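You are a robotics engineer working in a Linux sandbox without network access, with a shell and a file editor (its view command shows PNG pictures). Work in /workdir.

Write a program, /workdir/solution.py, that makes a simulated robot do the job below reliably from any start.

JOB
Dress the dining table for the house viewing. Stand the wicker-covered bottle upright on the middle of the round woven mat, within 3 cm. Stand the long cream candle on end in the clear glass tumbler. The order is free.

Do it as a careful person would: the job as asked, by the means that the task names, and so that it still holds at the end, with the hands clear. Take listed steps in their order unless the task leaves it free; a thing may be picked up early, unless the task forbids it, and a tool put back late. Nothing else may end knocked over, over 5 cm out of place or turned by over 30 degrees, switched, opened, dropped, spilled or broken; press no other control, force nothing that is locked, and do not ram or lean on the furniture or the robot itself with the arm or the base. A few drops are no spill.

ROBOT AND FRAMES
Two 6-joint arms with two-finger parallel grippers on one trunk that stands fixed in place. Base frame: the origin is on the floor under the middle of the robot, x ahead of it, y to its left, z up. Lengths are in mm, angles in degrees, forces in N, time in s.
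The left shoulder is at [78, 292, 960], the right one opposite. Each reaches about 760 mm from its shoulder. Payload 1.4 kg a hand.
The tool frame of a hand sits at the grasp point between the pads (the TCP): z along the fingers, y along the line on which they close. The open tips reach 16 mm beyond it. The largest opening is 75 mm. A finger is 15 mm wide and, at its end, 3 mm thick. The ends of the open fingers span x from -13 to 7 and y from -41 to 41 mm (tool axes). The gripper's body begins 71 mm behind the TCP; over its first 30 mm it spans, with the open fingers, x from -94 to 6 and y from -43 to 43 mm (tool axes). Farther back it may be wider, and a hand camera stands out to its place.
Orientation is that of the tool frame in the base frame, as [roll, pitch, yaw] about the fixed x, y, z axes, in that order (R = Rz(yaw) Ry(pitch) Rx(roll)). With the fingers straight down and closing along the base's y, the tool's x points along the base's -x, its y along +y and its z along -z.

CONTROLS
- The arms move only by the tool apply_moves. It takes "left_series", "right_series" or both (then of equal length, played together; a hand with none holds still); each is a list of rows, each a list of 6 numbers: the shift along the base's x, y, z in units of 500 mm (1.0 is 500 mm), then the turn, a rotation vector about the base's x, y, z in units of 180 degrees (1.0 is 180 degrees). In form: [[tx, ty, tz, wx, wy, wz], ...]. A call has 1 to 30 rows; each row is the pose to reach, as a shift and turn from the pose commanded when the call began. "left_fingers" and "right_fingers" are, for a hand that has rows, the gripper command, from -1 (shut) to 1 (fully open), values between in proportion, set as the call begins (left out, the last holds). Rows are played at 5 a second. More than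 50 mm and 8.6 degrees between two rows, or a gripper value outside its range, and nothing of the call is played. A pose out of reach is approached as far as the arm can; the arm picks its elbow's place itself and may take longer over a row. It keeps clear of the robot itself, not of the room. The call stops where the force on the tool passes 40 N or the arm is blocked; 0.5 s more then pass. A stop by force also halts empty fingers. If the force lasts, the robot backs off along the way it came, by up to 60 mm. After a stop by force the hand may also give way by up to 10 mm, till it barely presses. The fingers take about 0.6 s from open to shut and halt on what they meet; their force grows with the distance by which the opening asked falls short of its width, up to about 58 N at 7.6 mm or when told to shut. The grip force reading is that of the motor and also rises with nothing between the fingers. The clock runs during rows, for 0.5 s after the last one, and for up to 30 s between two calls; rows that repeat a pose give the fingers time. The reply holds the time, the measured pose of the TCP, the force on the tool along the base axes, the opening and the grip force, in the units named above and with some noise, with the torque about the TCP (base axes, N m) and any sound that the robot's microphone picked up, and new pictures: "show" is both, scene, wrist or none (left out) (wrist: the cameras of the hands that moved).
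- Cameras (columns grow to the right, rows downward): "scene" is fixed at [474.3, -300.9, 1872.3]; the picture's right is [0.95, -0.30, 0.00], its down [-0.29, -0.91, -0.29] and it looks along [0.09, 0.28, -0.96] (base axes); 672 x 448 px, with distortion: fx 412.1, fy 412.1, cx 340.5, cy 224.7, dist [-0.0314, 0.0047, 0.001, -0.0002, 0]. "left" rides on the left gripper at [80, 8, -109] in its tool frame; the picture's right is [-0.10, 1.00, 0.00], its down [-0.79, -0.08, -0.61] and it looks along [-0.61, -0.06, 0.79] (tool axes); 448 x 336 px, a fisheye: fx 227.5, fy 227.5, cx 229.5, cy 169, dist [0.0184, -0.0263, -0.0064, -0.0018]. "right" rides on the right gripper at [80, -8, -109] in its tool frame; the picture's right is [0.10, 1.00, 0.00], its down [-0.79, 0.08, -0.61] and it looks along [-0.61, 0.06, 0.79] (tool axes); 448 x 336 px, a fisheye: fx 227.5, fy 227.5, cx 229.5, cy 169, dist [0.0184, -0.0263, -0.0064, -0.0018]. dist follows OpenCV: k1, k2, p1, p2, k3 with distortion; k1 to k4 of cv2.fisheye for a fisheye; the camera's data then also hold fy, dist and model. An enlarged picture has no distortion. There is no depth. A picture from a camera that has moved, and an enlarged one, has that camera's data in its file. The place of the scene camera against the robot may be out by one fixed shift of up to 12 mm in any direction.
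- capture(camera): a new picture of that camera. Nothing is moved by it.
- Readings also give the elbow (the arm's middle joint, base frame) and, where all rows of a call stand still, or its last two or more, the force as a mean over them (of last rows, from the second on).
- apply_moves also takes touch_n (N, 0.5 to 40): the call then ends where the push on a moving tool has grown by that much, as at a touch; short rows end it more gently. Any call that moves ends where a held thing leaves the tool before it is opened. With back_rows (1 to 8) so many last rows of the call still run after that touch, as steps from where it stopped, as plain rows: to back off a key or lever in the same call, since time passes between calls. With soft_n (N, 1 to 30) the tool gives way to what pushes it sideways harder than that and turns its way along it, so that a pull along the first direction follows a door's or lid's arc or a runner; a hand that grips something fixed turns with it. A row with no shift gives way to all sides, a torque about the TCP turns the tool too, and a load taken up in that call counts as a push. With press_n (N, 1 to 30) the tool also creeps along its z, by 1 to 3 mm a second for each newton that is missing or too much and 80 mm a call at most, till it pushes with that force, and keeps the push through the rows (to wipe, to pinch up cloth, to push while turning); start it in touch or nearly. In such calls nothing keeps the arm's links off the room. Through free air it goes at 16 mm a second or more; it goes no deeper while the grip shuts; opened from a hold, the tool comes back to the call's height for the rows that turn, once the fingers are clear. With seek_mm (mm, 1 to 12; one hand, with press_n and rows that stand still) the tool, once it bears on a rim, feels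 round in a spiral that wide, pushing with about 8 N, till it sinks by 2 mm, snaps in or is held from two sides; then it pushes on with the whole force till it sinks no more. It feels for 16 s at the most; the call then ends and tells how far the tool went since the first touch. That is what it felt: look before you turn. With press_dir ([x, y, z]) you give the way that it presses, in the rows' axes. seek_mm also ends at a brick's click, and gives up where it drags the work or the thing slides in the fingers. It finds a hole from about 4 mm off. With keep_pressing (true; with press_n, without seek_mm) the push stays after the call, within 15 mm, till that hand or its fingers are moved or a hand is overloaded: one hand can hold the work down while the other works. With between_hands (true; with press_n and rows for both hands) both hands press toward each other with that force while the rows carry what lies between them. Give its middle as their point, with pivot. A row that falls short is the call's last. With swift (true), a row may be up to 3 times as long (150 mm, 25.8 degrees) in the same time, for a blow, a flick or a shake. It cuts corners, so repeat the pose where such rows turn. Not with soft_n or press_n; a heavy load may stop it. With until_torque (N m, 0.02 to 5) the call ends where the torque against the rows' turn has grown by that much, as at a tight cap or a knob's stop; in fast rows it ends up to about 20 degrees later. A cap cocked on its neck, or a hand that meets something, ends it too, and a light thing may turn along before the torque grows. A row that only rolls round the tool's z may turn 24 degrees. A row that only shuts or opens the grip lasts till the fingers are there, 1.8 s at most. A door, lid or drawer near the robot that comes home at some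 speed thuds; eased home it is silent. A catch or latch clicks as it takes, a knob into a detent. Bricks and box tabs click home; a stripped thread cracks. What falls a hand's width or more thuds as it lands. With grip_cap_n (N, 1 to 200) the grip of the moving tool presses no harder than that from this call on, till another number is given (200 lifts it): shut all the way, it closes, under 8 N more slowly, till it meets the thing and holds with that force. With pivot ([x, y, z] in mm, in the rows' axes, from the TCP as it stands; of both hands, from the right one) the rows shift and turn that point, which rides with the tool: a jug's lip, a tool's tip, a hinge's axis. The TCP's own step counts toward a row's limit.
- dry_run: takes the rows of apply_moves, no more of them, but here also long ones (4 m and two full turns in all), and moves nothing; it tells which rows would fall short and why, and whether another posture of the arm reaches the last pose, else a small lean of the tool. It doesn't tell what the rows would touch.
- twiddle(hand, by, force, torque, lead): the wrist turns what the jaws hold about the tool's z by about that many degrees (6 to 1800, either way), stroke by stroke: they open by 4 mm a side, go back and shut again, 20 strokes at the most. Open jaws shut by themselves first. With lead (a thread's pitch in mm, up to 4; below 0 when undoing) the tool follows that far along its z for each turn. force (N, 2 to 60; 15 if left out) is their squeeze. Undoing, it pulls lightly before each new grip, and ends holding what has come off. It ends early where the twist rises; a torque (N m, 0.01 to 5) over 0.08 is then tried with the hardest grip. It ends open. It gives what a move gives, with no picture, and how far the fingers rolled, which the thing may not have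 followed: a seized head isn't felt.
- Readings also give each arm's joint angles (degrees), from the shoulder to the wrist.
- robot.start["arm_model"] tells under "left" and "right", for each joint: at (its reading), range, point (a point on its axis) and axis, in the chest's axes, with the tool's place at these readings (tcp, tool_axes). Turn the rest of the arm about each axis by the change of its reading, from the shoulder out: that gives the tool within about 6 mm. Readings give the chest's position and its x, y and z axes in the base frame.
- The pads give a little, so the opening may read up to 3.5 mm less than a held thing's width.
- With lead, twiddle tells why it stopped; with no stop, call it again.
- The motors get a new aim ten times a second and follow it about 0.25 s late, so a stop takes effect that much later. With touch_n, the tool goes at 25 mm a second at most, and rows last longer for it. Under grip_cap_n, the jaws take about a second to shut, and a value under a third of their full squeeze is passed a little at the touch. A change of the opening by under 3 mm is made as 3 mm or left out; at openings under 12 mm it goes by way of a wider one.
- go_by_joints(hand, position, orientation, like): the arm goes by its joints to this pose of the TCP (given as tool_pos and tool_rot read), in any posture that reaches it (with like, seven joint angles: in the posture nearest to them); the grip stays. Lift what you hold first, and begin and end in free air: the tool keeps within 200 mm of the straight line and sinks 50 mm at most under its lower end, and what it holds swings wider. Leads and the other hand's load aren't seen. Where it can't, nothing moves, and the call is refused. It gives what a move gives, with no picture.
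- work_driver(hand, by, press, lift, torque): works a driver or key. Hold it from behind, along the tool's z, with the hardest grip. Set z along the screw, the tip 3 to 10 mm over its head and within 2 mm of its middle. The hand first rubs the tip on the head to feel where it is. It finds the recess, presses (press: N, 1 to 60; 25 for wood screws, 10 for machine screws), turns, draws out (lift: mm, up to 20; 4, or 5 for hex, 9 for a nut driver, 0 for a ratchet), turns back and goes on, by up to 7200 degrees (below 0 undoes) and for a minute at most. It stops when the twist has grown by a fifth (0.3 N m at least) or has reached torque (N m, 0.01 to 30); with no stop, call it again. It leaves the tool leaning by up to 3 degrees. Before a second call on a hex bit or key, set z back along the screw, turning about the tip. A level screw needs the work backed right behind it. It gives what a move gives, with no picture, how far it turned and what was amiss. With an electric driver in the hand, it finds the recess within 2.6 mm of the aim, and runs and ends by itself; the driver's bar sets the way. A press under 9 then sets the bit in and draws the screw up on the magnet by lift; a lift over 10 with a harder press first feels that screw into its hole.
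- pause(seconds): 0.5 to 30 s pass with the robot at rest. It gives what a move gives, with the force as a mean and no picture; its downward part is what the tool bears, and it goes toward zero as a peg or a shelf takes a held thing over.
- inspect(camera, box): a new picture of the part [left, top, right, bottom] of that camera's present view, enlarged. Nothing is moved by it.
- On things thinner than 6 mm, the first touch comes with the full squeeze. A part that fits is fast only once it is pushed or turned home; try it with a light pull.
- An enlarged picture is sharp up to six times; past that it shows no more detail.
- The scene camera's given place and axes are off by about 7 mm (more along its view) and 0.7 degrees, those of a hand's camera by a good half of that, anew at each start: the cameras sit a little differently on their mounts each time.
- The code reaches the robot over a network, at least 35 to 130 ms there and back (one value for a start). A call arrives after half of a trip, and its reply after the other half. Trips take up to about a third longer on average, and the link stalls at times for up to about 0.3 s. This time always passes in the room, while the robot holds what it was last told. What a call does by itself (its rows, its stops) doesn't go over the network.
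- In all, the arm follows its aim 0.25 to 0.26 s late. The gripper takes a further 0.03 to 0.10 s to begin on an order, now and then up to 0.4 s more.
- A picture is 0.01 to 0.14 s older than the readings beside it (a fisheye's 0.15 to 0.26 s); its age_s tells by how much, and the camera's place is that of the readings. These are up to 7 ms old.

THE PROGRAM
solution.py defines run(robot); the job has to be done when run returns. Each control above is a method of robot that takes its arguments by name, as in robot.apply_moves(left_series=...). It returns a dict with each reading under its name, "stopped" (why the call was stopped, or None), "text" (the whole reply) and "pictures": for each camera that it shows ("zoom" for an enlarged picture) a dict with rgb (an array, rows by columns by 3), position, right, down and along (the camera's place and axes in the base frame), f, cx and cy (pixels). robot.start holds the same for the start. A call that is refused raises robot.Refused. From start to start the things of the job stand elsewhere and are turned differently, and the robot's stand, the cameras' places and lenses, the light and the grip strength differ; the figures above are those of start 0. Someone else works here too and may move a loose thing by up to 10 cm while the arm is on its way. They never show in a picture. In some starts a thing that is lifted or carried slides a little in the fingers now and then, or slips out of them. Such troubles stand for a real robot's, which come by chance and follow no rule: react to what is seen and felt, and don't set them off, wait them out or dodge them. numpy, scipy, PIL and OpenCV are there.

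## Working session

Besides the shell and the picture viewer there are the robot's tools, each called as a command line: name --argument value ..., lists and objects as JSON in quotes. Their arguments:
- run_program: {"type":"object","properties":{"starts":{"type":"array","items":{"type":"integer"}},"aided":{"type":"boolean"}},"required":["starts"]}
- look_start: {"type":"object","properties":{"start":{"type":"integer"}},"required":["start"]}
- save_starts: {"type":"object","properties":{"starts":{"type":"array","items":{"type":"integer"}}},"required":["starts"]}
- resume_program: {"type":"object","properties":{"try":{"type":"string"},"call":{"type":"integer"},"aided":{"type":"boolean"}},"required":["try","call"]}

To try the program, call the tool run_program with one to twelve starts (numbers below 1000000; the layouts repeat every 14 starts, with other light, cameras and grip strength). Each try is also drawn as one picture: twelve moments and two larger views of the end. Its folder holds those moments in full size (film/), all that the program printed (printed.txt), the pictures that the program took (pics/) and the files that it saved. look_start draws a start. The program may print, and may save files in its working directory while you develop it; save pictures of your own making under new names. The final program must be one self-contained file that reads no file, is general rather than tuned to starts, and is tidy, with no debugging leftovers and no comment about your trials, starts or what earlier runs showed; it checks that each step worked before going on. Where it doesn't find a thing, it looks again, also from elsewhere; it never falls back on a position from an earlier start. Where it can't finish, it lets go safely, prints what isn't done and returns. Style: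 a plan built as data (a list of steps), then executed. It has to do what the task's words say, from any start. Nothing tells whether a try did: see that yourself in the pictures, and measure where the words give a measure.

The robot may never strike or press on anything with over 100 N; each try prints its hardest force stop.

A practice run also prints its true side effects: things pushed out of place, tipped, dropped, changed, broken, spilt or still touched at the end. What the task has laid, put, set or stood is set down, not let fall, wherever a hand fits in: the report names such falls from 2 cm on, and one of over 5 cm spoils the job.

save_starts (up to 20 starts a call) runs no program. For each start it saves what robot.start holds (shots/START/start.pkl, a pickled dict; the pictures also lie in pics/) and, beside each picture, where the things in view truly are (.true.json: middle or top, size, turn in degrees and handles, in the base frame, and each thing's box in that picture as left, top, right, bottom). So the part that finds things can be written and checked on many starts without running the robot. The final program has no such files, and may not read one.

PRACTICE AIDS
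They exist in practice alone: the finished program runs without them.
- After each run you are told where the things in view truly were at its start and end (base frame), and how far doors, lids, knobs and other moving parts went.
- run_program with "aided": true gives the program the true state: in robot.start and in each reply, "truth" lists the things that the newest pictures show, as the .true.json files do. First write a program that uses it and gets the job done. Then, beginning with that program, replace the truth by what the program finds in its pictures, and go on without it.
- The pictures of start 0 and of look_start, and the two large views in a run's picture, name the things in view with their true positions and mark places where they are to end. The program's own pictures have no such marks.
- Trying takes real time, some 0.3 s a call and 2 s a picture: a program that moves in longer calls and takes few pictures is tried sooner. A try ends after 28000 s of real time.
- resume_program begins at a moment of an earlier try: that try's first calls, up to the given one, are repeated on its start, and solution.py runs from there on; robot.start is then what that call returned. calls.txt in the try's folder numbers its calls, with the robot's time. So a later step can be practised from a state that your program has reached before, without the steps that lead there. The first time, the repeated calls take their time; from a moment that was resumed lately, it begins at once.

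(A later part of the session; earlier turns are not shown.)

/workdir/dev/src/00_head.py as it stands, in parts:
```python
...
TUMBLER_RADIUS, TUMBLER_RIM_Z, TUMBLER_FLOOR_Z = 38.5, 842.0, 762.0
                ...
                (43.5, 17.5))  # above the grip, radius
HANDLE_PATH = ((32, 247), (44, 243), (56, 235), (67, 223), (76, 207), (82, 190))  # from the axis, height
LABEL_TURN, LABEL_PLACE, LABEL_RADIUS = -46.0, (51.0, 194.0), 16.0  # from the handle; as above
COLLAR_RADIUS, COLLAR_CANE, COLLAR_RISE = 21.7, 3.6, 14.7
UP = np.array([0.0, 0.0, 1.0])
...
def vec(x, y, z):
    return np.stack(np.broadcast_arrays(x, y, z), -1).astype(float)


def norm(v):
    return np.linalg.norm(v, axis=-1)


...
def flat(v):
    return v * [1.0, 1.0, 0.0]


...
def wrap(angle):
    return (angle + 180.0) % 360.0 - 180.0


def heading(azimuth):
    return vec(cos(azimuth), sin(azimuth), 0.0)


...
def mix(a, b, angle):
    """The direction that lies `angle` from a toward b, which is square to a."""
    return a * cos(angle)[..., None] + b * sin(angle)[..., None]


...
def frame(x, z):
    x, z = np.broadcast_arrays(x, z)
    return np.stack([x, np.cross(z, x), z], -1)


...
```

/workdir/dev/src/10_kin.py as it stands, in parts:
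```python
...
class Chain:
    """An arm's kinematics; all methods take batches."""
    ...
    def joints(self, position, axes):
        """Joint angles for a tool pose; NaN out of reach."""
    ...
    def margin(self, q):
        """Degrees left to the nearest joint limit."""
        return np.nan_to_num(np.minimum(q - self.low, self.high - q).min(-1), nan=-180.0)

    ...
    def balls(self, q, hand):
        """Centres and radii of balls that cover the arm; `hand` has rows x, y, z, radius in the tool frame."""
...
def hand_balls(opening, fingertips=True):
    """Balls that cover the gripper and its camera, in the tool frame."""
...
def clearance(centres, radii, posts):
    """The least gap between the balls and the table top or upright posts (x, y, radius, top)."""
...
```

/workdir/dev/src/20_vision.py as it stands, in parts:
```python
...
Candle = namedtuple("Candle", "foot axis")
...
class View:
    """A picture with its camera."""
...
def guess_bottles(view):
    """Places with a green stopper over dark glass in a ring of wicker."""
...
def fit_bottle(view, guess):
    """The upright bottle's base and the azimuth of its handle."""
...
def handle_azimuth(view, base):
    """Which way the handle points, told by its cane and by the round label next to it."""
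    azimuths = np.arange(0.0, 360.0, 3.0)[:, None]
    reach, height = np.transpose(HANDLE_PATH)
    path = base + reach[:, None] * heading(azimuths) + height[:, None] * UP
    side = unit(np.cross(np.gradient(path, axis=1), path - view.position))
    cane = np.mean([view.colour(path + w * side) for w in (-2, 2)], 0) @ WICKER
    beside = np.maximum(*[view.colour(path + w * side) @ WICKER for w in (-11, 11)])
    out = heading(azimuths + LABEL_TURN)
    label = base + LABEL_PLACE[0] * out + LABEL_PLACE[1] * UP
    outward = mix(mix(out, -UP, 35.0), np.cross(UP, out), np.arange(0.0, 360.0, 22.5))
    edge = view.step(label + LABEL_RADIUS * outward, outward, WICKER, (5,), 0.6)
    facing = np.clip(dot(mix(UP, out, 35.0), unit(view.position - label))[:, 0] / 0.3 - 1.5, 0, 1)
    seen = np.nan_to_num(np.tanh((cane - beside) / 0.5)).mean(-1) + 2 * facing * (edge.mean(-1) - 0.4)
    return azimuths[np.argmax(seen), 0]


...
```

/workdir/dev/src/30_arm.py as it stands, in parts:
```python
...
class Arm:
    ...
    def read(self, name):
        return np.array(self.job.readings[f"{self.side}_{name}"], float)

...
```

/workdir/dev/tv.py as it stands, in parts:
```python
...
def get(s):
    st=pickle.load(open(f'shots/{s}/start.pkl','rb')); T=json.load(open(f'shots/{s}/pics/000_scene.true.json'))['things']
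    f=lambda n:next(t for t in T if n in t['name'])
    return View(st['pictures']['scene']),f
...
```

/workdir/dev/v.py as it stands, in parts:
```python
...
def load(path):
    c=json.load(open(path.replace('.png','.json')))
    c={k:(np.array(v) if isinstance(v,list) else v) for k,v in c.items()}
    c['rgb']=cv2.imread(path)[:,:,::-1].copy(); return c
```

```bash
cd /workdir && cat dev/e7.py dev/e8.py dev/tf.py dev/tv.py dev/t2.py dev/tn.py dev/v.py dev/montage.py dev/t.py; sed -n 1,200p dev/lib0.py
```

```text
def run(robot):
    st={'r':robot.start}; A=Arm(robot,'right',st); k=A.k
    b=np.array(truth(robot.start,'stopper')['centre']); b[2]=984; home=b.copy()
    m=np.array(truth(robot.start,'seagrass')['centre'])
    A.line([A.p[0]-40,A.p[1],1010],aim(0,60))
    W=13.0
    def cmd(d,w=W,a=0): 
        q=k.ik(p0+d,turn(UP,a)@R0); return q+give(k,q)*w
    def seg(a,b,n,wa=W,wb=W,aa=0,ab=0): 
        a=np.array(a,float);b=np.array(b,float)
        return [cmd(a+(b-a)*t,wa+(wb-wa)*t,aa+(ab-aa)*t) for t in np.arange(1,n+1)/n]
    az=lambda p:np.degrees(np.arctan2(p[1]+300,p[0]-60))
    for it in range(6):
        r=robot.capture(camera='scene')
        b=np.array(truth(r,'stopper')['centre']); b[2]-=30
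        R=aim(az(b),10); g=b-R[:,2]*1
        A.line(g-R[:,2]*70,R); 
        b=np.array(truth(st['r'],'stopper')['centre']); b[2]-=30; g=b-R[:,2]*1
        A.line(g-R[:,2]*50,R); 
        A.line(g,R,step=8,hold=2); A.line(A.cmd[0]+g-A.p,step=8,hold=1)
        A.grip(-1); A.say('grip'); t0=truth(st['r'],'stopper'),truth(st['r'],'demi')
        p0,R0=A.p,A.R
        on=np.linalg.norm((b-m)[:2])<100
        tgt=home if on else m
        d=tgt-b; d[2]=0; a=az(tgt)-az(b); H=np.array([0,0,28. if on else 40.]); e=d+[0,0,-14 if on else 10]
        qs=seg([0,0,0],[0,0,0],5,0,W)+seg([0,0,0],H,3)+seg(H,H+d,12,W,W,0,a)+seg(H+d,e,4,W,W,a,a)+seg(e,e,5,W,0,a,a)
        kw={'touch_n':40} if it%2 else {}
        r=playq(A,qs+qs[-1:],**kw); A.say('moved')
        A.grip(1); show(st['r'],'demi','stopper','seagrass')
        if r['stopped']: A.cmd=(A.p,A.R)
        A.line(A.p-A.R[:,2]*70,step=12)
def frame(x,z): return np.column_stack([x,np.cross(z,x),z])
def run(robot):
    st={'r':robot.start}; A=Arm(robot,'left',st); k=A.k
    sc=robot.start['pictures']['scene']
    t=truth(robot.start,'candle'); u=heading(t['yaw']); foot=np.array(t['centre'])-120*u
    T=np.array(truth(robot.start,'tumbler')['centre'])
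    S=135; tau=np.radians(30)
    z=-UP*np.cos(tau)-u*np.sin(tau); x=u*np.cos(tau)-UP*np.sin(tau); R=frame(x,z)
    g=foot+S*u; g[2]=768
    r=A.joints(g+[0,0,90],R,fingers=0.3,show='both'); A.say()
    t=truth(r,'candle'); u=heading(t['yaw']); foot=np.array(t['centre'])-120*u; g=foot+S*u; g[2]=768
    r=A.line(g+[0,0,30],R,step=10,show='wrist'); A.say()
    r=A.line(g+[0,0,-30],R,step=4,touch_n=6); A.say('touch'); print(r['text'][:150])
    r=A.grip(-1,show='both'); A.say('grip'); show(r,'candle')
    r=A.line(A.p+[0,0,40],step=8,show='both'); A.say('lift'); show(r,'candle')
    best=None
    for az in range(-180,180,10):
        zz=heading(az)*np.cos(tau)-UP*np.sin(tau); xx=UP*np.cos(tau)+heading(az)*np.sin(tau); Rp=frame(xx,zz)
        m=min(k.margin(k.ik(np.array([T[0],T[1],h]),Rp)) for h in (765+S,870+S))
        if m>0: print(az,round(m),end='; ')
        if best is None or m>best[0]: best=(m,Rp)
    Rp=best[1]
    r=A.line(A.p+[-40,0,160],step=20)
    r=A.joints([T[0],T[1],875+S],Rp,step=20,show='both'); A.say('hover'); show(r,'candle','tumbler')
    zoom(robot,'scene',sc,A.p+[0,0,-40],60)
    for i in range(3):
        c=truth(st['r'],'candle'); T=np.array(truth(st['r'],'tumbler')['centre'])
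        tl=np.radians(c['tilt']); ax=heading(c['yaw'])*abs(np.cos(tl))*np.sign(np.cos(tl))+UP*np.sin(tl)
        print('axis',ax*100)
        d=T-np.array(c['centre']); d[2]=0
        r=A.line(A.cmd[0]+d,Rot.from_rotvec(np.cross(ax,UP)).as_matrix()@A.cmd[1],step=4,hold=1,show='scene'); A.say('fix'); show(r,'candle')
    r=A.line(A.cmd[0]+[0,0,-85],step=8,show='both'); A.say('in'); show(r,'candle')
    zoom(robot,'scene',sc,A.p+[0,0,-40],60)
    for i in range(12):
        r=A.line(A.cmd[0]+[0,0,-4],step=2); A.say('down'); show(r,'candle')
        if truth(r,'candle')['foot_top_z'][0]<758 or r['left_ft_force'][2]>5.5: break
    r=A.grip(-0.3); show(r,'candle')
    r=A.grip(0.6); show(r,'candle')
    d=A.R[:,2]*[1,1,0]
    r=A.line(A.cmd[0]-unit(d)*60,step=8,show='both'); show(r,'candle','tumbler')
    zoom(robot,'scene',sc,T+[0,0,60],60)
exec(open('dev/tv.py').read().split("if __name__")[0]); exec(open('dev/src/10_kin.py').read())
st=pickle.load(open('shots/0/start.pkl','rb')); k=Chain(st['arm_model']['left'],np.array(st['chest position']))
q=np.array([[10,20,100,30,70,40.],[-30,50,60,-30,120,-80]]); print(k.joints(*k.pose(q)))
def gp(foot,u,n,s,f,tau):
    return foot+s[...,None]*u-8*n, frame(f[...,None]*mix(n,-u,tau+90),mix(n,-u,tau))
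for L in range(14):
    v,t=get(L); c=t('candle'); u=heading(c['yaw']); foot=np.array(c['centre'])-120*u; T=np.array(t('tumbler')['centre'])
    posts=[(T[0],T[1],41,842)]
    G=np.array(list(product((110,130,150,170,190),(1,-1),range(-40,41,10)))); s,f,tau=G.T[:,:,None].astype(float)
    rho=np.array([0,12,-12,24,-24.])[None]; n=mix(-UP,np.cross(u,UP),rho)
    p,R=gp(foot,u,n,s,f,tau); q=k.joints(p,R); q2=k.joints(p+[0,0,50],R)
    m=np.minimum(k.margin(q),k.margin(q2)); cl=clearance(*k.balls(q,hand_balls(50,False)),posts)
    ok=np.where(cl>10,m,-99)
    az=np.arange(-90,130,10.)[None]; n=heading(az); F=vec(T[0],T[1],762)
    p,R=gp(F,UP,n,s,f,tau); q=k.joints(p,R); m2=np.minimum(np.minimum(k.margin(q),k.margin(k.joints(p+[0,0,115],R))),k.margin(k.joints(p-50*n,R))); cl2=clearance(*k.balls(q,hand_balls(60)),posts)
    ok2=np.where(cl2>15,m2,-99)
    tot=np.minimum(ok.max(1),ok2.max(1))
    print('layout',L,'r_foot',round(norm(flat(foot-k.base))),'rT',round(norm(flat(T-k.base))))
    for i in np.argsort(-tot)[:4]:
        if tot[i]>0: print('   ',G[i],'rho',ok[i].round(),'az',az[0][ok2[i]>8])
import sys,pickle,json,time
sys.path.insert(0,'/workdir/dev')
exec(open('dev/src/00_head.py').read()); exec(open('dev/src/20_vision.py').read())
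np.set_printoptions(suppress=True,linewidth=200,precision=1)
def get(s):
    st=pickle.load(open(f'shots/{s}/start.pkl','rb')); T=json.load(open(f'shots/{s}/pics/000_scene.true.json'))['things']
    f=lambda n:next(t for t in T if n in t['name'])
    return View(st['pictures']['scene']),f
if __name__=='__main__':
  for s in range(int(sys.argv[1]),int(sys.argv[2])):
    v,f=get(s); t0=time.time()
    m=[fit_mat(v,g) for g in guess_mats(v)]; tu=[fit_tumbler(v,g) for g in guess_tumblers(v)]; b=guess_bottles(v); c=[fit_lying_candle(v,g) for g in guess_candles(v)]
    e=lambda p,n:(p-f(n)['centre'])[:2].round()
    print(s,'mat',e(m[0][0],'seagrass'),'%.2f %.2f'%(m[0][1],m[1][1]),'| tum',e(tu[0][0],'tumbler'),' '.join('%.2f'%x[1] for x in tu),'| bot',e(b[0],'stopper'),'| can',e(c[0][0].foot+120*c[0][0].axis,'candle'),round(wrap(azimuth_of(c[0][0].axis)-f('candle')['yaw'])),'%.2f %.2f'%(c[0][1],c[1][1]),'%.1fs'%(time.time()-t0))
exec(open('dev/tv.py').read().split("if __name__")[0])
import glob; from v import load; from montage import montage
ims=[]
for f in ('001_left','002_left'):
    v=View(load(f'runs/014_start9/pics/{f}.png')); u=heading(-176.); g=Candle(np.array([493,290,759.])-120*u,u)
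    mid=g.foot+117*u; across=np.cross(UP,u)
    def pose(rows):
        axis=mix(heading(azimuth_of(u)+rows[:,3]),UP,rows[:,4]); return mid+rows[:,:3]@np.array([u,across,UP])-117*axis,axis
    def score(rows,w=(1,2.5)): return view_step(rows,w)-0.0003*rows[:,4]**2
    view_step=lambda rows,w: v.step(*candle_outline(v,*pose(rows)),WAX,w,0.4).mean(-1)
    r=maximise(lambda r:score(r,(3,7)),np.zeros(5),[20,12,12,5,3],10)[0]
    r,q=maximise(score,r,[8,2,6,1,2],14); print(r,q)
    im=v.rgb[:,:,::-1].copy(); im=cv2.resize(im,None,fx=2,fy=2,interpolation=cv2.INTER_CUBIC)
    for p in v.project(candle_outline(v,*pose(r[None]))[0][0])*2+0.5: cv2.circle(im,(int(p[0]*16),int(p[1]*16)),20,(0,0,255),-1,cv2.LINE_AA,4)
    ims.append(im)
for f,foot in (('008_zoom',(531,404,864)),('013_zoom',(535,402,785)),('030_zoom',(535,402,762))):
    v=View(load(f'runs/014_start9/pics/{f}.png')); foot=np.array(foot,float)
    def pose(rows):
        F=foot+vec(rows[:,0],rows[:,1],0); return F,unit(vec(rows[:,2]-rows[:,0],rows[:,3]-rows[:,1],234))
    sc=lambda rows,w=(0.8,2): v.step(*candle_outline(v,*pose(rows)),LIGHT+1.5*YELLOW,w,0.4).mean(-1)
    r=maximise(lambda r:sc(r,(3,7)),np.zeros(4),[15,15,20,20],12)[0]
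    r,q=maximise(sc,r,[3,3,3,3],14); print(r,q,pose(r[None])[1]*100)
    im=v.rgb[:,:,::-1].copy(); c=v.project(foot+117*UP+[-14,2,0]); S=3
    im=cv2.warpAffine(im,np.array([[S,0,400-S*c[0]],[0,S,336-S*c[1]]]),(896,672),flags=cv2.INTER_CUBIC)
    for p in (v.project(candle_outline(v,*pose(r[None]))[0][0])-c)*S+[400,336]: cv2.circle(im,(int(p[0]*16),int(p[1]*16)),20,(0,0,255),-1,cv2.LINE_AA,4)
    ims.append(im)
cv2.imwrite('dev/m1.png',montage(ims,3))
exec(open('dev/tv.py').read().split("if __name__")[0])
import glob; from v import load; from montage import montage
B={1:(412,-342),10:(488,-390),0:(649,-340),62:(499,-340),11:(599,-340),31:(451,-340),9:(447,-392),83:(452,-325)}
ims=[]
for s,b in B.items():
    fs=sorted(glob.glob(f'runs/019_start{s}/pics/*right.png'))[1:]+sorted(glob.glob(f'runs/019_start{s}/pics/*zoom.png'))[1:]
    g=vec(*b,982)
    for f in fs:
        v=View(load(f));  t0=time.time(); n,q,up=fit_neck(v,n if 'zoom' in f else g,'zoom' not in f)
        print(s,f[-13:],n-g,np.degrees(up[:2]),'%.2f'%q,'dist',round(norm(n-v.position)),'%.1fs'%(time.time()-t0))
        P=np.vstack([o(v,n[None],up[None])[0][0] for o in (neck_outline,collar_outline)]); uv=v.project(P); im=v.rgb[:,:,::-1].copy()
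        if 'zoom' not in f:
            c=v.project(n)-[0,5]; M=np.array([[3,0,224-3*c[0]],[0,3,224-3*c[1]]]); im=cv2.warpAffine(im,M,(448,448),flags=cv2.INTER_CUBIC); uv=(uv-c)*3+224
        for p in uv: cv2.circle(im,(int(p[0]*16),int(p[1]*16)),20,(0,0,255),-1,cv2.LINE_AA,4)
        if s in (0,10,11): ims.append(im)
cv2.imwrite('dev/m1.png',montage(ims,4))
import json, cv2, numpy as np, sys
sys.path.insert(0,'/workdir/dev')
from montage import montage
def load(path):
    c=json.load(open(path.replace('.png','.json')))
    c={k:(np.array(v) if isinstance(v,list) else v) for k,v in c.items()}
    c['rgb']=cv2.imread(path)[:,:,::-1].copy(); return c
import sys, cv2, numpy as np
def montage(ims, cols):
    h=max(i.shape[0] for i in ims); w=max(i.shape[1] for i in ims)
    rows=(len(ims)+cols-1)//cols
    M=np.zeros((rows*h,cols*w,3),np.uint8)
    for k,i in enumerate(ims):
        r,c=divmod(k,cols); M[r*h:r*h+i.shape[0],c*w:c*w+i.shape[1]]=i
    return M
if __name__=='__main__':
    out=sys.argv[1]; cols=int(sys.argv[2])
    ims=[]
    for f in sys.argv[3:]:
        i=cv2.imread(f); cv2.putText(i,f[-34:],(4,14),0,0.45,(0,255,255),1); ims.append(i)
    cv2.imwrite(out,montage(ims,cols))
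exec(open('dev/tv.py').read().split("if __name__")[0])
import glob; from v import load
D=[]
for s in (1,10,0,62,11,31,9,83):
    v0,t=get(s); g=guess_bottles(v0)[0]; v=View(load(f'runs/019_start{s}/pics/005_zoom.png'))
    D.append((v,fit_bottle(v,g)[0].base,t('demi')['yaw']-90))
def sc(rows):
    tot=0
    for v,base,h in D:
        out=heading(h+rows[:,:1]); label=base+rows[:,1:2,None]*out+rows[:,2:3,None]*UP
        o=mix(mix(out,-UP,rows[:,3:4]),np.cross(UP,out),np.arange(0,360,15.))
        tot=tot+v.step(label+rows[:,4:5,None]*o,o,WICKER,(1.5,4),0.6).mean(-1)
    return tot/len(D)
print(maximise(sc,[-36,51,194,35,16],[5,4,5,6,1],20))
for r,z in HANDLE_PATH:
    def sc(rows):
        tot=0
        for v,base,h in D:
            out=heading(h+rows[:,:1]); P=base+rows[:,1:2,None]*out+rows[:,2:3,None]*UP
            side=np.cross(UP,out)
            tot=tot+np.tanh((np.mean([v.colour(P+w*side) for w in (-3,0,3)],0)@WICKER-np.maximum(v.colour(P+10*side)@WICKER,v.colour(P-10*side)@WICKER))[:,0]/0.8)
        return tot/len(D)-0.01*(rows[:,1]-r)**2
    print(r,z,maximise(sc,[10,r,z],[4,1,6],12))
import numpy as np, cv2, pickle
from scipy.spatial.transform import Rotation as Rot
UP=np.array([0,0,1.])
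def unit(v): v=np.asarray(v,float); return v/np.linalg.norm(v)
def heading(a): a=np.radians(a); return np.array([np.cos(a),np.sin(a),0.])
def turn(axis,deg): return Rot.from_rotvec(unit(axis)*np.radians(deg)).as_matrix()
def aim(az,dip,roll=0):
    z=heading(az)*np.cos(np.radians(dip))-UP*np.sin(np.radians(dip)); y=heading(az+90)
    return np.column_stack([np.cross(y,z),y,z])@turn(UP,roll)
class Kin:
    def __init__(s,m,chest):
        P=np.array(m['point'])+chest; A=np.array(m['axis']); at=np.array(m['at'])
        s.base=np.array([P[0,0],P[0,1],P[1,2]]); s.off=np.linalg.norm((P[1]-P[0])[:2])
        s.l1=np.linalg.norm(P[3]-P[1]); s.l2=np.linalg.norm(P[4]-P[3])
        d4=np.cross(A[4],A[5]); s.l3=abs((P[5]-P[4])@d4)
        tcp=np.array(m['tcp'])+chest
        w=P[5]+A[5]*((P[6]-P[5])@A[5]); s.tool=np.array(m['tool_axes'])@(tcp-w)
        out=np.cross(A[1],UP); f=P[4]-P[3]
        s.bend=at[1]+at[3]-np.degrees(np.arctan2(f@out,f[2]))
        s.sign=A[0,2]
        s.rng=np.array(m['range'])[[0,1,3,4,5,6]]
    def ik(s,p,R):
        w=p-R@s.tool-s.base; az=np.degrees(np.arctan2(w[1],w[0]))
        o,l=heading(az),heading(az+90); z=R[:,2]
        p4=np.arctan2(z@o,z[2])%(2*np.pi); side=np.degrees(np.arcsin(np.clip(z@l,-1,1)))
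        r=np.hypot(w[0],w[1])-s.off-s.l3*np.sin(p4); h=w[2]-s.l3*np.cos(p4)
        c=(r*r+h*h-s.l1**2-s.l2**2)/(2*s.l1*s.l2)
        if abs(c)>1: return None
        e=np.arccos(c); q2=np.degrees(np.arctan2(r,h)-np.arctan2(s.l2*np.sin(e),s.l1+s.l2*np.cos(e)))
        q3=np.degrees(e)+s.bend; q4=np.degrees(p4)-q2-q3
        x0=o*np.cos(p4)-UP*np.sin(p4); q6=np.degrees(np.arctan2(np.cross(x0,R[:,0])@z,x0@R[:,0]))
        return np.array([s.sign*az,q2,q3,q4,90-s.sign*side,s.sign*q6])
    def fk(s,q,links=False):
        az=s.sign*q[0]; o,l=heading(az),heading(az+90)
        d=lambda a:o*np.sin(np.radians(a))+UP*np.cos(np.radians(a))
        sh=s.base+s.off*o; el=sh+s.l1*d(q[1]); j4=el+s.l2*d(q[1]+q[2]-s.bend); p4=q[1]+q[2]+q[3]
        w=j4+s.l3*d(p4); side=np.radians(s.sign*(90-q[4])); z=d(p4)*np.cos(side)+l*np.sin(side)
        x=turn(z,s.sign*q[5])@d(p4+90); R=np.column_stack([x,np.cross(z,x),z])
        if links: return np.array([sh,el,j4,w,w+R@s.tool]),R
        return w+R@s.tool,R
    def margin(s,q): return -999 if q is None else float(np.min(np.minimum(q-s.rng[:,0],s.rng[:,1]-q)))
np.set_printoptions(suppress=True,linewidth=200,precision=1)
class Arm:
    def __init__(s,robot,side,st):
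        s.robot=robot; s.side=side; s.st=st
        s.k=Kin(robot.start['arm_model'][side],np.array(robot.start['chest position']))
        s.cmd=(s.p,s.R); s.log=[]
    @property
    def p(s): return np.array(s.st['r'][s.side+'_tool_pos'])
    @property
    def R(s): return Rot.from_euler('xyz',s.st['r'][s.side+'_tool_rot'],degrees=True).as_matrix()
    @property
    def q(s): return np.array(s.st['r'][s.side+'_joint angles'])[[0,1,3,4,5,6]]
    def play(s,poses,fingers=None,**kw):
        for i in range(0,len(poses),30):
            p0,R0=s.cmd
            ch=poses[i:i+30]
            rows=[list((p-p0)/500)+list(Rot.from_matrix(R@R0.T).as_rotvec()/np.pi) for p,R in ch]
            a={s.side+'_series':rows}
            if fingers is not None: a[s.side+'_fingers']=fingers
            k=dict(kw)
            if i+30<len(poses): k.pop('show',None)
            r=s.robot.apply_moves(**a,**k); s.st['r']=r
            s.cmd=ch[-1]
            if r['stopped']: print('STOPPED',r['stopped']); s.cmd=(s.p,s.R); break
        return r
    def line(s,p,R=None,step=25,hold=0,**kw):
        p0,R0=s.cmd; R=R0 if R is None else R; p=np.asarray(p,float)
        v=Rot.from_matrix(R@R0.T).as_rotvec()
        n=max(1,int(np.ceil(max(np.linalg.norm(p-p0)/step,np.degrees(np.linalg.norm(v))/6))))
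        return s.play([(p0+(p-p0)*i/n,Rot.from_rotvec(v*i/n).as_matrix()@R0) for i in range(1,n+1)]+[(p,R)]*hold,**kw)
    def toq(s,q1,step=30,hold=0,**kw):
        q0=s.k.ik(*s.cmd); n=1
        while True:
            P=[s.k.fk(q0+(q1-q0)*i/n) for i in range(n+1)]
            if all(np.linalg.norm(a[0]-b[0])<step and Rot.from_matrix(a[1]@b[1].T).magnitude()<np.radians(6) for a,b in zip(P,P[1:])): break
            n+=1
        return s.play(P[1:]+[P[-1]]*hold,**kw)
    def joints(s,p,R,**kw):
        q1=s.k.ik(np.asarray(p,float),R); print('goto',np.round(q1),round(s.k.margin(q1)))
        return s.toq(q1,**kw)
    def grip(s,f,n=6,**kw): return s.play([s.cmd]*n,fingers=f,**kw)
    def wait(s,t=1): s.st['r']=s.robot.pause(seconds=t)
    def say(s,tag=''):
        r=s.st['r']; print(tag,'t',r['time'],s.p,'dp',s.p-s.cmd[0],'dq',s.q-s.k.ik(*s.cmd),'F',r[s.side+'_ft_force'],'o',r[s.side+'_opening'],r[s.side+'_gripper_force'])
def show(r,*names):
    for n in names:
        t=truth(r,n); print('    ',n,t and [t[k] for k in ('centre','yaw','tilt','foot_top_z')])
def project(c,X):
    d=np.asarray(X,float)-c['position']; x,y,z=d@c['right'],d@c['down'],d@c['along']
    if c.get('model')=='fisheye':
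        r=np.hypot(x,y)+1e-9; t=np.arctan2(r,z); k=c['dist']; g=t*(1+k[0]*t**2+k[1]*t**4+k[2]*t**6+k[3]*t**8)/r
        u,v=x*g,y*g
    else:
        u,v=x/z,y/z
        if 'dist' in c:
            k1,k2,p1,p2,k3=c['dist']; r2=u*u+v*v; g=1+k1*r2+k2*r2**2+k3*r2**3
            u,v=u*g+2*p1*u*v+p2*(r2+2*u*u),v*g+p1*(r2+2*v*v)+2*p2*u*v
    return np.stack([c['cx']+c['f']*u,c['cy']+c.get('fy',c['f'])*v],-1)
def zoom(robot,cam,c,X,half):
    u,v=project(c,X); H,W=c['rgb'].shape[:2]
    return robot.inspect(camera=cam,box=[max(0,u-half),max(0,v-half),min(W,u+half),min(H,v+half)])['pictures']['zoom']
def truth(r,name):
    for t in r['truth']:
        if name in t['name']: return t
KS=np.array([80,80,80,18,10,10.])
def give(k,q):
    z=k.fk(q)[0][2]
    return np.array([(k.fk(q+0.1*e)[0][2]-z)/np.radians(0.1)/1000 for e in np.eye(6)])/KS*57.3
def playq(A,qs,**kw): return A.play([A.k.fk(q) for q in qs],**kw)
```

View /workdir/start0/pics/000_scene.png

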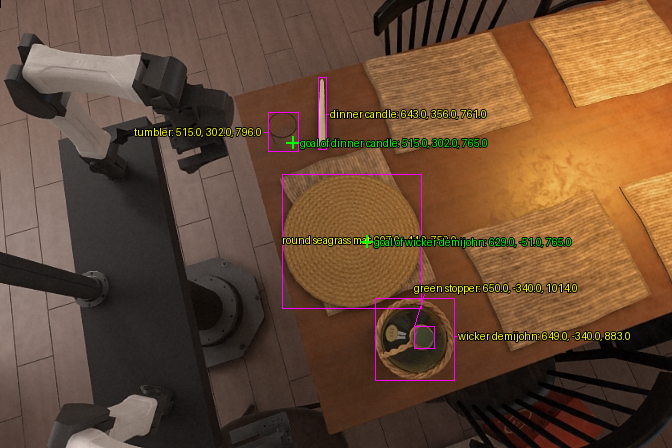

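```bash
cd /workdir && python - <<'E'
import re
p='dev/src/00_head.py'; s=open(p).read()
s=s.replace("HANDLE_PATH = ((32, 247), (44, 243), (56, 235), (67, 223), (76, 207), (82, 190))","HANDLE_PATH = ((31, 248), (44, 242), (56, 236), (66, 225), (76, 206), (81, 194))")
s=s.replace("LABEL_TURN, LABEL_PLACE, LABEL_RADIUS = -46.0, (51.0, 194.0), 16.0  # from the handle; as above","LABEL_PLACE, LABEL_RADIUS = (53.7, 189.3), 18.0  # as above\nLABEL_TURN, LABEL_SLOPE = -38.0, 47.5  # from the handle, from level")
open(p,'w').write(s)
p='dev/src/20_vision.py'; s=open(p).read()
s=s.replace("mix(out, -UP, 35.0)","mix(out, -UP, LABEL_SLOPE)").replace("mix(UP, out, 35.0)","mix(UP, out, LABEL_SLOPE)")
open(p,'w').write(s)
E
cat > dev/th.py <<'E'
exec(open('dev/tv.py').read().split("if __name__")[0])
from v import load
E=[]
for s in range(100):
    v,t=get(s); b,q=fit_bottle(v,guess_bottles(v)[0]); e=wrap(b.handle-(t('demi')['yaw']-80)); E.append(e)
    if abs(e)>12: print(s,s%14,e,q,v.position)
print(np.array(E).round())
for s in (1,10,0,62,11,31,9,83):
    v0,t=get(s); g=guess_bottles(v0)[0]; v=View(load(f'runs/019_start{s}/pics/005_zoom.png'))
    b,q=fit_bottle(v,g); print(s,wrap(b.handle-(t('demi')['yaw']-80)))
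E
python dev/th.py
```

```text
20 6 161.0 0.6276357535225774 [ 571.7  301.9 1793.6]
43 1 158.0 0.6192806535514467 [ 679.8  360.7 1873.7]
55 13 143.0 0.6075614247247694 [ 443.1  337.6 1873.3]
93 9 -60.0 0.5700635819376196 [ 335.5  297.5 1821.6]
[ -1.  -1.  -1.   0.  10.   2.  -1.  -3.   2.  -3.   0.  -1.  -3.  -1.  -1.  -1.  -1.   0.   1.   2. 161.  -3.  -1.   0.   0.  -1.   0.  -1.  -1.  -1.   2.   3.   7.  -1.   2.   0.   2.   0.   0.
  -1.   0.  -1.   2. 158.  -1.   6.   1.  -1.   2.   0.  -4.   0.   0.   2.   0. 143.  -4.   2.  -1.   1.   1.  -1.   2.  -6.   2.   0.   0.   2.  -3.  -1.  -1.  -1.  -4.   9.   1.   2.   2.  -3.
  -4.   0.   0.   2.   0.  -1.  -1.  -1.  -1.   0.   1.  -1.   2.  -3.   2. -60.   0.  -1.   0.  -1.   2.  -1.]
1 -4.0
10 0.0
0 -1.0
62 2.0
11 -1.0
31 3.0
9 0.0
83 2.0
```

```bash
cd /workdir && cat > dev/src/40_plan.py <<'E'

# ---------------------------------------------------------------- choosing poses

# A hold on the candle: how far from its foot, with the hand camera toward the foot (1) or the wick (-1),
# and by how much the fingers lean toward the foot.
Grip = namedtuple("Grip", "along flip lean")
GRIPS = np.array(list(product((135, 150, 165, 180), (1, -1), (0, 10, 17, 24, 30))), float)
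LAYING_GRIPS = np.array(list(product((115, 135), (1, -1), (-24, -12, 0, 12))), float)
CANDLE_OPENING = 52.0
PICK_RISE, PLACE_RISE, RETREAT = 85.0, 135.0, 60.0
EASY = 12.0


def grips_of(rows):
    return Grip(*np.moveaxis(rows, -1, 0))


def grip_pose(grip, candle, inward):
    """The tool pose that holds the candle; `inward` is square to the candle and points from the hand to it."""
    along, flip, lean = (np.asarray(part) for part in grip)
    return (candle.foot + along[..., None] * candle.axis - 9.0 * inward,
            frame(flip[..., None] * mix(inward, -candle.axis, lean + 90.0), mix(inward, -candle.axis, lean)))


def ease(chain, pose, shifts, hand, posts):
    """The least room, in degrees to a joint's limit or mm to a collision, at a pose moved by each shift."""
    rooms = []
    for shift in shifts:
        q = chain.joints(pose[0] + shift, pose[1])
        centres, radii = chain.balls(q, hand)
        off_trunk = np.nan_to_num(norm(flat(centres[..., 9, :] - chain.base))) - 100.0
        rooms += [chain.margin(q), clearance(centres, radii, posts), off_trunk]
    return np.min(rooms, 0)


def ease_of_picking(chain, grip, candle, posts):
    return ease(chain, grip_pose(grip, candle, -UP), (0.0, PICK_RISE * UP), hand_balls(CANDLE_OPENING, False), posts)


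def ease_of_standing(chain, grip, rim, inward, posts):
    pose = grip_pose(grip, Candle(flat(rim) + TUMBLER_FLOOR_Z * UP, UP), inward)
    return ease(chain, pose, (0.0, PLACE_RISE * UP, -RETREAT * inward), hand_balls(CANDLE_OPENING), posts)
E
cat > dev/tf.py <<'E'
exec(open('dev/tv.py').read().split("if __name__")[0]); exec(open('dev/src/10_kin.py').read()); exec(open('dev/src/40_plan.py').read())
st=pickle.load(open('shots/0/start.pkl','rb')); k=Chain(st['arm_model']['left'],np.array(st['chest position']))
print(k.bend,k.upper,k.fore,k.neck,k.tool,k.offset)
for L in range(14):
    v,t=get(L); c=t('candle'); u=heading(c['yaw']); foot=np.array(c['centre'])-120*u; T=np.array(t('tumbler')['centre'])
    posts=[(T[0],T[1],41,842)]
    a=ease_of_picking(k,grips_of(GRIPS),Candle(foot,u),posts)
    az=np.arange(-90,130,10.)
    b=ease_of_standing(k,grips_of(GRIPS[:,None]),T,heading(az),posts)
    tot=np.minimum(a,b.max(1))
    print('layout',L,'rT',round(norm(flat(T-k.base))),'rc',round(norm(flat(foot+120*u-k.base))), 'lay',ease_of_picking(k,grips_of(LAYING_GRIPS),Candle(foot,u),posts).round())
    for i in np.argsort(-tot)[:3]: print('   ',GRIPS[i],a[i].round(),b[i].max().round(),az[b[i]>12])
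    for i in np.argsort(-b.max(1))[:2]: print('   place',GRIPS[i],b[i].max().round(),az[b[i]>12])
E
python dev/tf.py
```

```text
13.758746101080632 264.04226934337606 252.2314809852252 74.03872291600018 [ 44.   -0.  166.3] 19.954197553397115
layout 0 rT 455 rc 586 lay [-999. -999. -999. -999. -999. -999. -999. -999. -999. -999. -999. -999. -999. -999. -999. -999.]
    [135.   1.   0.] -999.0 8.0 []
    [135.   1.  10.] -999.0 26.0 [-50. -40. -30. -20. -10.   0.  10.  20.  30.  40.  50.]
    [135.   1.  17.] -999.0 30.0 [-60. -50. -40. -30. -20. -10.   0.  10.  20.  30.  40.  50.  60.]
   place [180.   1.  30.] 46.0 [-60. -50. -40. -30. -20. -10.   0.  10.  20.  30.  40.  50.  60.]
   place [165.   1.  30.] 44.0 [-60. -50. -40. -30. -20. -10.   0.  10.  20.  30.  40.  50.  60.]
layout 1 rT 502 rc 507 lay [  34.   24. -999. -999.  -50.  -50.  -50.  -51.   34. -999. -999. -999.  -50.  -50.  -51. -999.]
    [135.  -1.   0.] -51.0 -62.0 []
    [150.  -1.   0.] -51.0 -62.0 []
    [165.  -1.   0.] -51.0 -62.0 []
   place [180.   1.  30.] 52.0 [-30. -20. -10.   0.  10.  20.  30.  40.  50.  60.  70.  80.]
   place [165.   1.  30.] 50.0 [-30. -20. -10.   0.  10.  20.  30.  40.  50.  60.  70.  80.]
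layout 2 rT 371 rc 473 lay [  34.   33.    5. -999.  -57.  -57.  -57.  -58.   34.   28. -999. -999.  -57.  -57.  -57.  -58.]
    [135.  -1.   0.] -57.0 -43.0 []
    [150.  -1.   0.] -58.0 -45.0 []
    [165.  -1.   0.] -58.0 -48.0 []
   place [150.   1.  30.] 35.0 [-30. -20. -10.   0.  10.  20.  30.  40.  50.  60.  70.  80.  90.]
   place [165.   1.  30.] 35.0 [-30. -20. -10.   0.  10.  20.  30.  40.  50.  60.  70.  80.  90.]
layout 3 rT 478 rc 506 lay [  34.   24. -999. -999.  -49.  -49.  -50.  -51.   34.   15. -999. -999.  -49.  -49.  -50. -999.]
    [135.  -1.   0.] -50.0 -62.0 []
    [150.  -1.   0.] -50.0 -62.0 []
    [165.  -1.   0.] -51.0 -62.0 []
   place [180.   1.  30.] 47.0 [-30. -20. -10.   0.  10.  20.  30.  40.  50.  60.  70.  80.]
   place [165.   1.  30.] 45.0 [-30. -20. -10.   0.  10.  20.  30.  40.  50.  60.  70.  80.]
layout 4 rT 434 rc 432 lay [  23.   21.   20.   -5.  -39.  -40.  -41.  -43.   21.   21.   15. -999.  -40.  -41.  -42.  -44.]
    [150.   1.   0.] 10.0 6.0 []
    [135.   1.   0.] 15.0 5.0 []
    [135.  -1.  10.] -44.0 0.0 []
   place [180.   1.  30.] 42.0 [-50. -40. -30. -20. -10.   0.  10.  20.  30.  40.  50.  60.  70.]
   place [165.   1.  30.] 40.0 [-50. -40. -30. -20. -10.   0.  10.  20.  30.  40.  50.  60.  70.]
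layout 5 rT 448 rc 495 lay [  22.   24. -999. -999.  -46.  -47.  -47.  -49.   27.   21. -999. -999.  -47.  -47.  -48. -999.]
    [135.  -1.  10.] -49.0 -1.0 []
    [135.  -1.   0.] -48.0 -58.0 []
    [150.  -1.   0.] -48.0 -60.0 []
   place [180.   1.  30.] 45.0 [-50. -40. -30. -20. -10.   0.  10.  20.  30.  40.  50.  60.  70.]
   place [165.   1.  30.] 43.0 [-50. -40. -30. -20. -10.   0.  10.  20.  30.  40.  50.  60.  70.]
layout 6 rT 442 rc 282 lay [-21. -14.  -7.  -1.   0.   9.  24.  35. -18. -10.  -3.   3.  16.  26.  35.  35.]
    [180.   1.  24.] 21.0 38.0 [-50. -40. -30. -20. -10.   0.  10.  20.  30.  40.  50.  60.  70.]
    [165.   1.  24.] 18.0 36.0 [-50. -40. -30. -20. -10.   0.  10.  20.  30.  40.  50.  60.  70.]
    [180.   1.  17.] 18.0 32.0 [-50. -40. -30. -20. -10.   0.  10.  20.  30.  40.  50.  60.  70.]
   place [180.   1.  30.] 44.0 [-50. -40. -30. -20. -10.   0.  10.  20.  30.  40.  50.  60.  70.]
   place [165.   1.  30.] 41.0 [-50. -40. -30. -20. -10.   0.  10.  20.  30.  40.  50.  60.  70.]
layout 7 rT 551 rc 425 lay [ -60.  -60.  -60.  -59. -999. -999.   19.   35.  -60.  -60.  -59.  -59. -999.    2.   23.   35.]
    [135.  -1.  24.] 34.0 16.0 [-50.]
    [135.  -1.  30.] 34.0 13.0 [80.]
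    [150.  -1.  30.] 34.0 13.0 [80.]
   place [180.   1.  30.] 58.0 [-30. -20. -10.   0.  10.  20.  30.  40.  50.  60.]
   place [150.   1.  30.] 58.0 [-40. -30. -20. -10.   0.  10.  20.  30.  40.  50.  60.  70.]
layout 8 rT 469 rc 376 lay [-46. -43. -41. -39.  -9.  11.  13.  13. -45. -42. -40. -38.  -2.  13.  14.  17.]
    [135.  -1.  24.] 24.0 22.0 [-40.  90.]
    [150.  -1.  24.] 32.0 19.0 [-40.  90.]
    [135.  -1.  30.] 28.0 19.0 [-40.  90.]
   place [180.   1.  30.] 46.0 [-30. -20. -10.   0.  10.  20.  30.  40.  50.  60.  70.  80.]
   place [150.   1.  30.] 45.0 [-30. -20. -10.   0.  10.  20.  30.  40.  50.  60.  70.  80.  90.]
layout 9 rT 486 rc 433 lay [ -57.  -57.  -56.  -56. -999. -999.   12.   13.  -57.  -56.  -56.  -55. -999.   -2.   14.   17.]
    [135.  -1.  24.] 23.0 18.0 [-50.  80.]
    [135.  -1.  30.] 27.0 15.0 [-50.  80.]
    [150.  -1.  24.] 31.0 15.0 [-50.  80.]
   place [180.   1.  30.] 50.0 [-40. -30. -20. -10.   0.  10.  20.  30.  40.  50.  60.  70.]
   place [165.   1.  30.] 48.0 [-50. -40. -30. -20. -10.   0.  10.  20.  30.  40.  50.  60.  70.]
layout 10 rT 406 rc 519 lay [  34.   19. -999. -999.  -47.  -47.  -48. -999.   34. -999. -999. -999.  -48.  -48.  -48. -999.]
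    [135.  -1.   0.] -48.0 -49.0 []
    [150.  -1.   0.] -49.0 -51.0 []
    [135.   1.  17.] -999.0 24.0 [-50. -40. -30. -20. -10.  30.  40.  50.  60.  70.]
   place [180.   1.  30.] 37.0 [-50. -40. -30. -20. -10.   0.  10.  20.  30.  40.  50.  60.  70.]
   place [135.   1.  30.] 36.0 [-50. -40. -30. -20. -10.   0.  10.  20.  30.  40.  50.  60.  70.]
layout 11 rT 472 rc 416 lay [  21.   20.   19.    1.  -53.  -54.  -54.  -55.   19.   19.   19. -999.  -54.  -54.  -55.  -55.]
    [165.   1.   0.] 9.0 11.0 []
    [135.   1.   0.] 19.0 9.0 []
    [150.   1.   0.] 15.0 9.0 []
   place [180.   1.  30.] 49.0 [-40. -30. -20. -10.   0.  10.  20.  30.  40.  50.  60.  70.  80.]
   place [165.   1.  30.] 47.0 [-40. -30. -20. -10.   0.  10.  20.  30.  40.  50.  60.  70.  80.]
layout 12 rT 348 rc 388 lay [ 34.  35.  28.   9. -59. -60. -60. -60.  34.  35.  25.   4. -60. -60. -60. -60.]
    [135.   1.  10.] 8.0 12.0 []
    [180.   1.   0.] 14.0 4.0 []
    [150.   1.  10.] 3.0 13.0 [-10.  60.]
   place [180.   1.  30.] 33.0 [-30. -20. -10.   0.  10.  20.  30.  40.  50.  60.  70.  80.]
   place [165.   1.  30.] 31.0 [-30. -20. -10.   0.  10.  20.  30.  40.  50.  60.  70.  80.]
layout 13 rT 485 rc 327 lay [ 34.  35.  35.  23. -23. -25. -29. -33.  34.  35.  34.  20. -26. -28. -31. -35.]
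    [135.   1.  10.] 22.0 33.0 [-20. -10.   0.  10.  20.  30.  40.  50.  60.  70.]
    [150.   1.  10.] 20.0 33.0 [-20. -10.   0.  10.  20.  30.  40.  50.  60.  70.]
    [165.   1.  10.] 18.0 33.0 [-20. -10.   0.  10.  20.  30.  40.  50.  60.  70.]
   place [180.   1.  30.] 49.0 [-30. -20. -10.   0.  10.  20.  30.  40.  50.  60.  70.  80.]
   place [165.   1.  30.] 47.0 [-30. -20. -10.   0.  10.  20.  30.  40.  50.  60.  70.  80.]
```

```bash
cd /workdir && cat > dev/tf2.py <<'E'
exec(open('dev/tv.py').read().split("if __name__")[0]); exec(open('dev/src/10_kin.py').read()); exec(open('dev/src/40_plan.py').read())
st=pickle.load(open('shots/0/start.pkl','rb')); k=Chain(st['arm_model']['left'],np.array(st['chest position']))
G=np.array(list(product((150,165,180),(1,),(17,24,30))),float)
print('yaw rel. radial',list(range(-180,180,15)))
for r in range(250,560,25):
    u=heading(np.arange(-180,180,15.))[:,None]; mid=flat(k.base)+vec(r,0,759)
    e=ease_of_picking(k,grips_of(G),Candle(mid-117*u,u),[])
    print(r,' '.join('%4d'%max(x,-99) for x in e.max(1)))
v,t=get(0); c=t('candle'); u=heading(c['yaw']); foot=np.array(c['centre'])-120*u; T=np.array(t('tumbler')['centre']); posts=[(T[0],T[1],41,842)]
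G=np.array(list(product((60,85,110,135),(1,-1),range(-60,61,12))),float)
for rho in (0,8,16,24,32):
    n=mix(-UP,np.cross(u,UP),np.array(rho))
    e=ease(k,grip_pose(grips_of(G),Candle(foot,u),n),(0,60*UP),hand_balls(50,False),posts)
    print(rho,[(G[i].tolist(),round(e[i])) for i in np.argsort(-e)[:6]])
E
python dev/tf2.py
```

```text
yaw rel. radial [-180, -165, -150, -135, -120, -105, -90, -75, -60, -45, -30, -15, 0, 15, 30, 45, 60, 75, 90, 105, 120, 135, 150, 165]
250  -61  -22    4   16   23   23   23   23   23   23   22   20   20   20   22   23   23   23   23   23   23   16    4  -22
275  -61  -24    3   18   23   23   23   23   23   23   19   17   16   17   19   23   23   23   23   23   23   18    3  -24
300  -61  -29   -2   15   23   23   23   23   23   19   16   13   12   13   16   19   23   23   23   23   23   15   -2  -29
325  -61  -32   -6   15   23   23   23   23   21   16   11    8    7    8   11   16   21   23   23   23   23   15   -6  -32
350  -61  -34  -10   11   23   23   23   23   18   11    6    2    1    2    6   11   18   23   23   23   23   11  -10  -34
375  -61  -36  -12    8   21   23   23   21   13    5   -1   -7  -10   -7   -1    5   13   21   23   23   21    8  -12  -36
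400  -61  -38  -15    6   20   23   23   17    7   -3  -99  -99  -99  -99  -99   -3    7   17   23   23   20    6  -15  -38
425  -61  -39  -16    3   18   23   23   12    0  -99  -99  -99  -99  -99  -99  -99    0   12   23   23   18    3  -16  -39
450  -61  -40  -18    2   18   23   19    4  -99  -99  -99  -99  -99  -99  -99  -99  -99    5   19   23   18    2  -18  -40
475  -61  -40  -19    0   17   23   12  -99  -99  -99  -99  -99  -99  -99  -99  -99  -99  -99   12   23   17    0  -19  -40
500  -61  -41  -20    0   16   21    1  -99  -99  -99  -99  -99  -99  -99  -99  -99  -99  -99    1   21   16    0  -20  -41
525  -61  -41  -21   -2   15   15  -99  -99  -99  -99  -99  -99  -99  -99  -99  -99  -99  -99  -99   15   15   -2  -21  -41
550  -61  -42  -22   -3   15  -99  -99  -99  -99  -99  -99  -99  -99  -99  -99  -99  -99  -99  -99  -99   15   -3  -22  -42
0 [([135.0, 1.0, -60.0], -24), ([110.0, 1.0, -60.0], -24), ([60.0, 1.0, -36.0], -999), ([60.0, 1.0, -60.0], -999), ([60.0, 1.0, -12.0], -999), ([60.0, 1.0, 0.0], -999)]
8 [([135.0, 1.0, -36.0], 28), ([110.0, 1.0, -36.0], 17), ([85.0, 1.0, -24.0], 12), ([135.0, -1.0, -24.0], 12), ([135.0, -1.0, -36.0], 9), ([110.0, -1.0, -36.0], 8)]
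16 [([110.0, 1.0, -12.0], 25), ([135.0, 1.0, -24.0], 24), ([135.0, 1.0, -36.0], 23), ([110.0, 1.0, -24.0], 17), ([85.0, 1.0, -12.0], 11), ([110.0, 1.0, -36.0], 8)]
24 [([85.0, 1.0, 0.0], 18), ([135.0, 1.0, -36.0], 17), ([110.0, 1.0, 0.0], 16), ([135.0, 1.0, 0.0], 16), ([135.0, 1.0, -24.0], 14), ([85.0, 1.0, 12.0], 13)]
32 [([135.0, 1.0, -36.0], 8), ([85.0, 1.0, 12.0], 8), ([135.0, 1.0, 12.0], 8), ([110.0, 1.0, 12.0], 8), ([85.0, 1.0, 0.0], 7), ([60.0, 1.0, 12.0], 5)]
```

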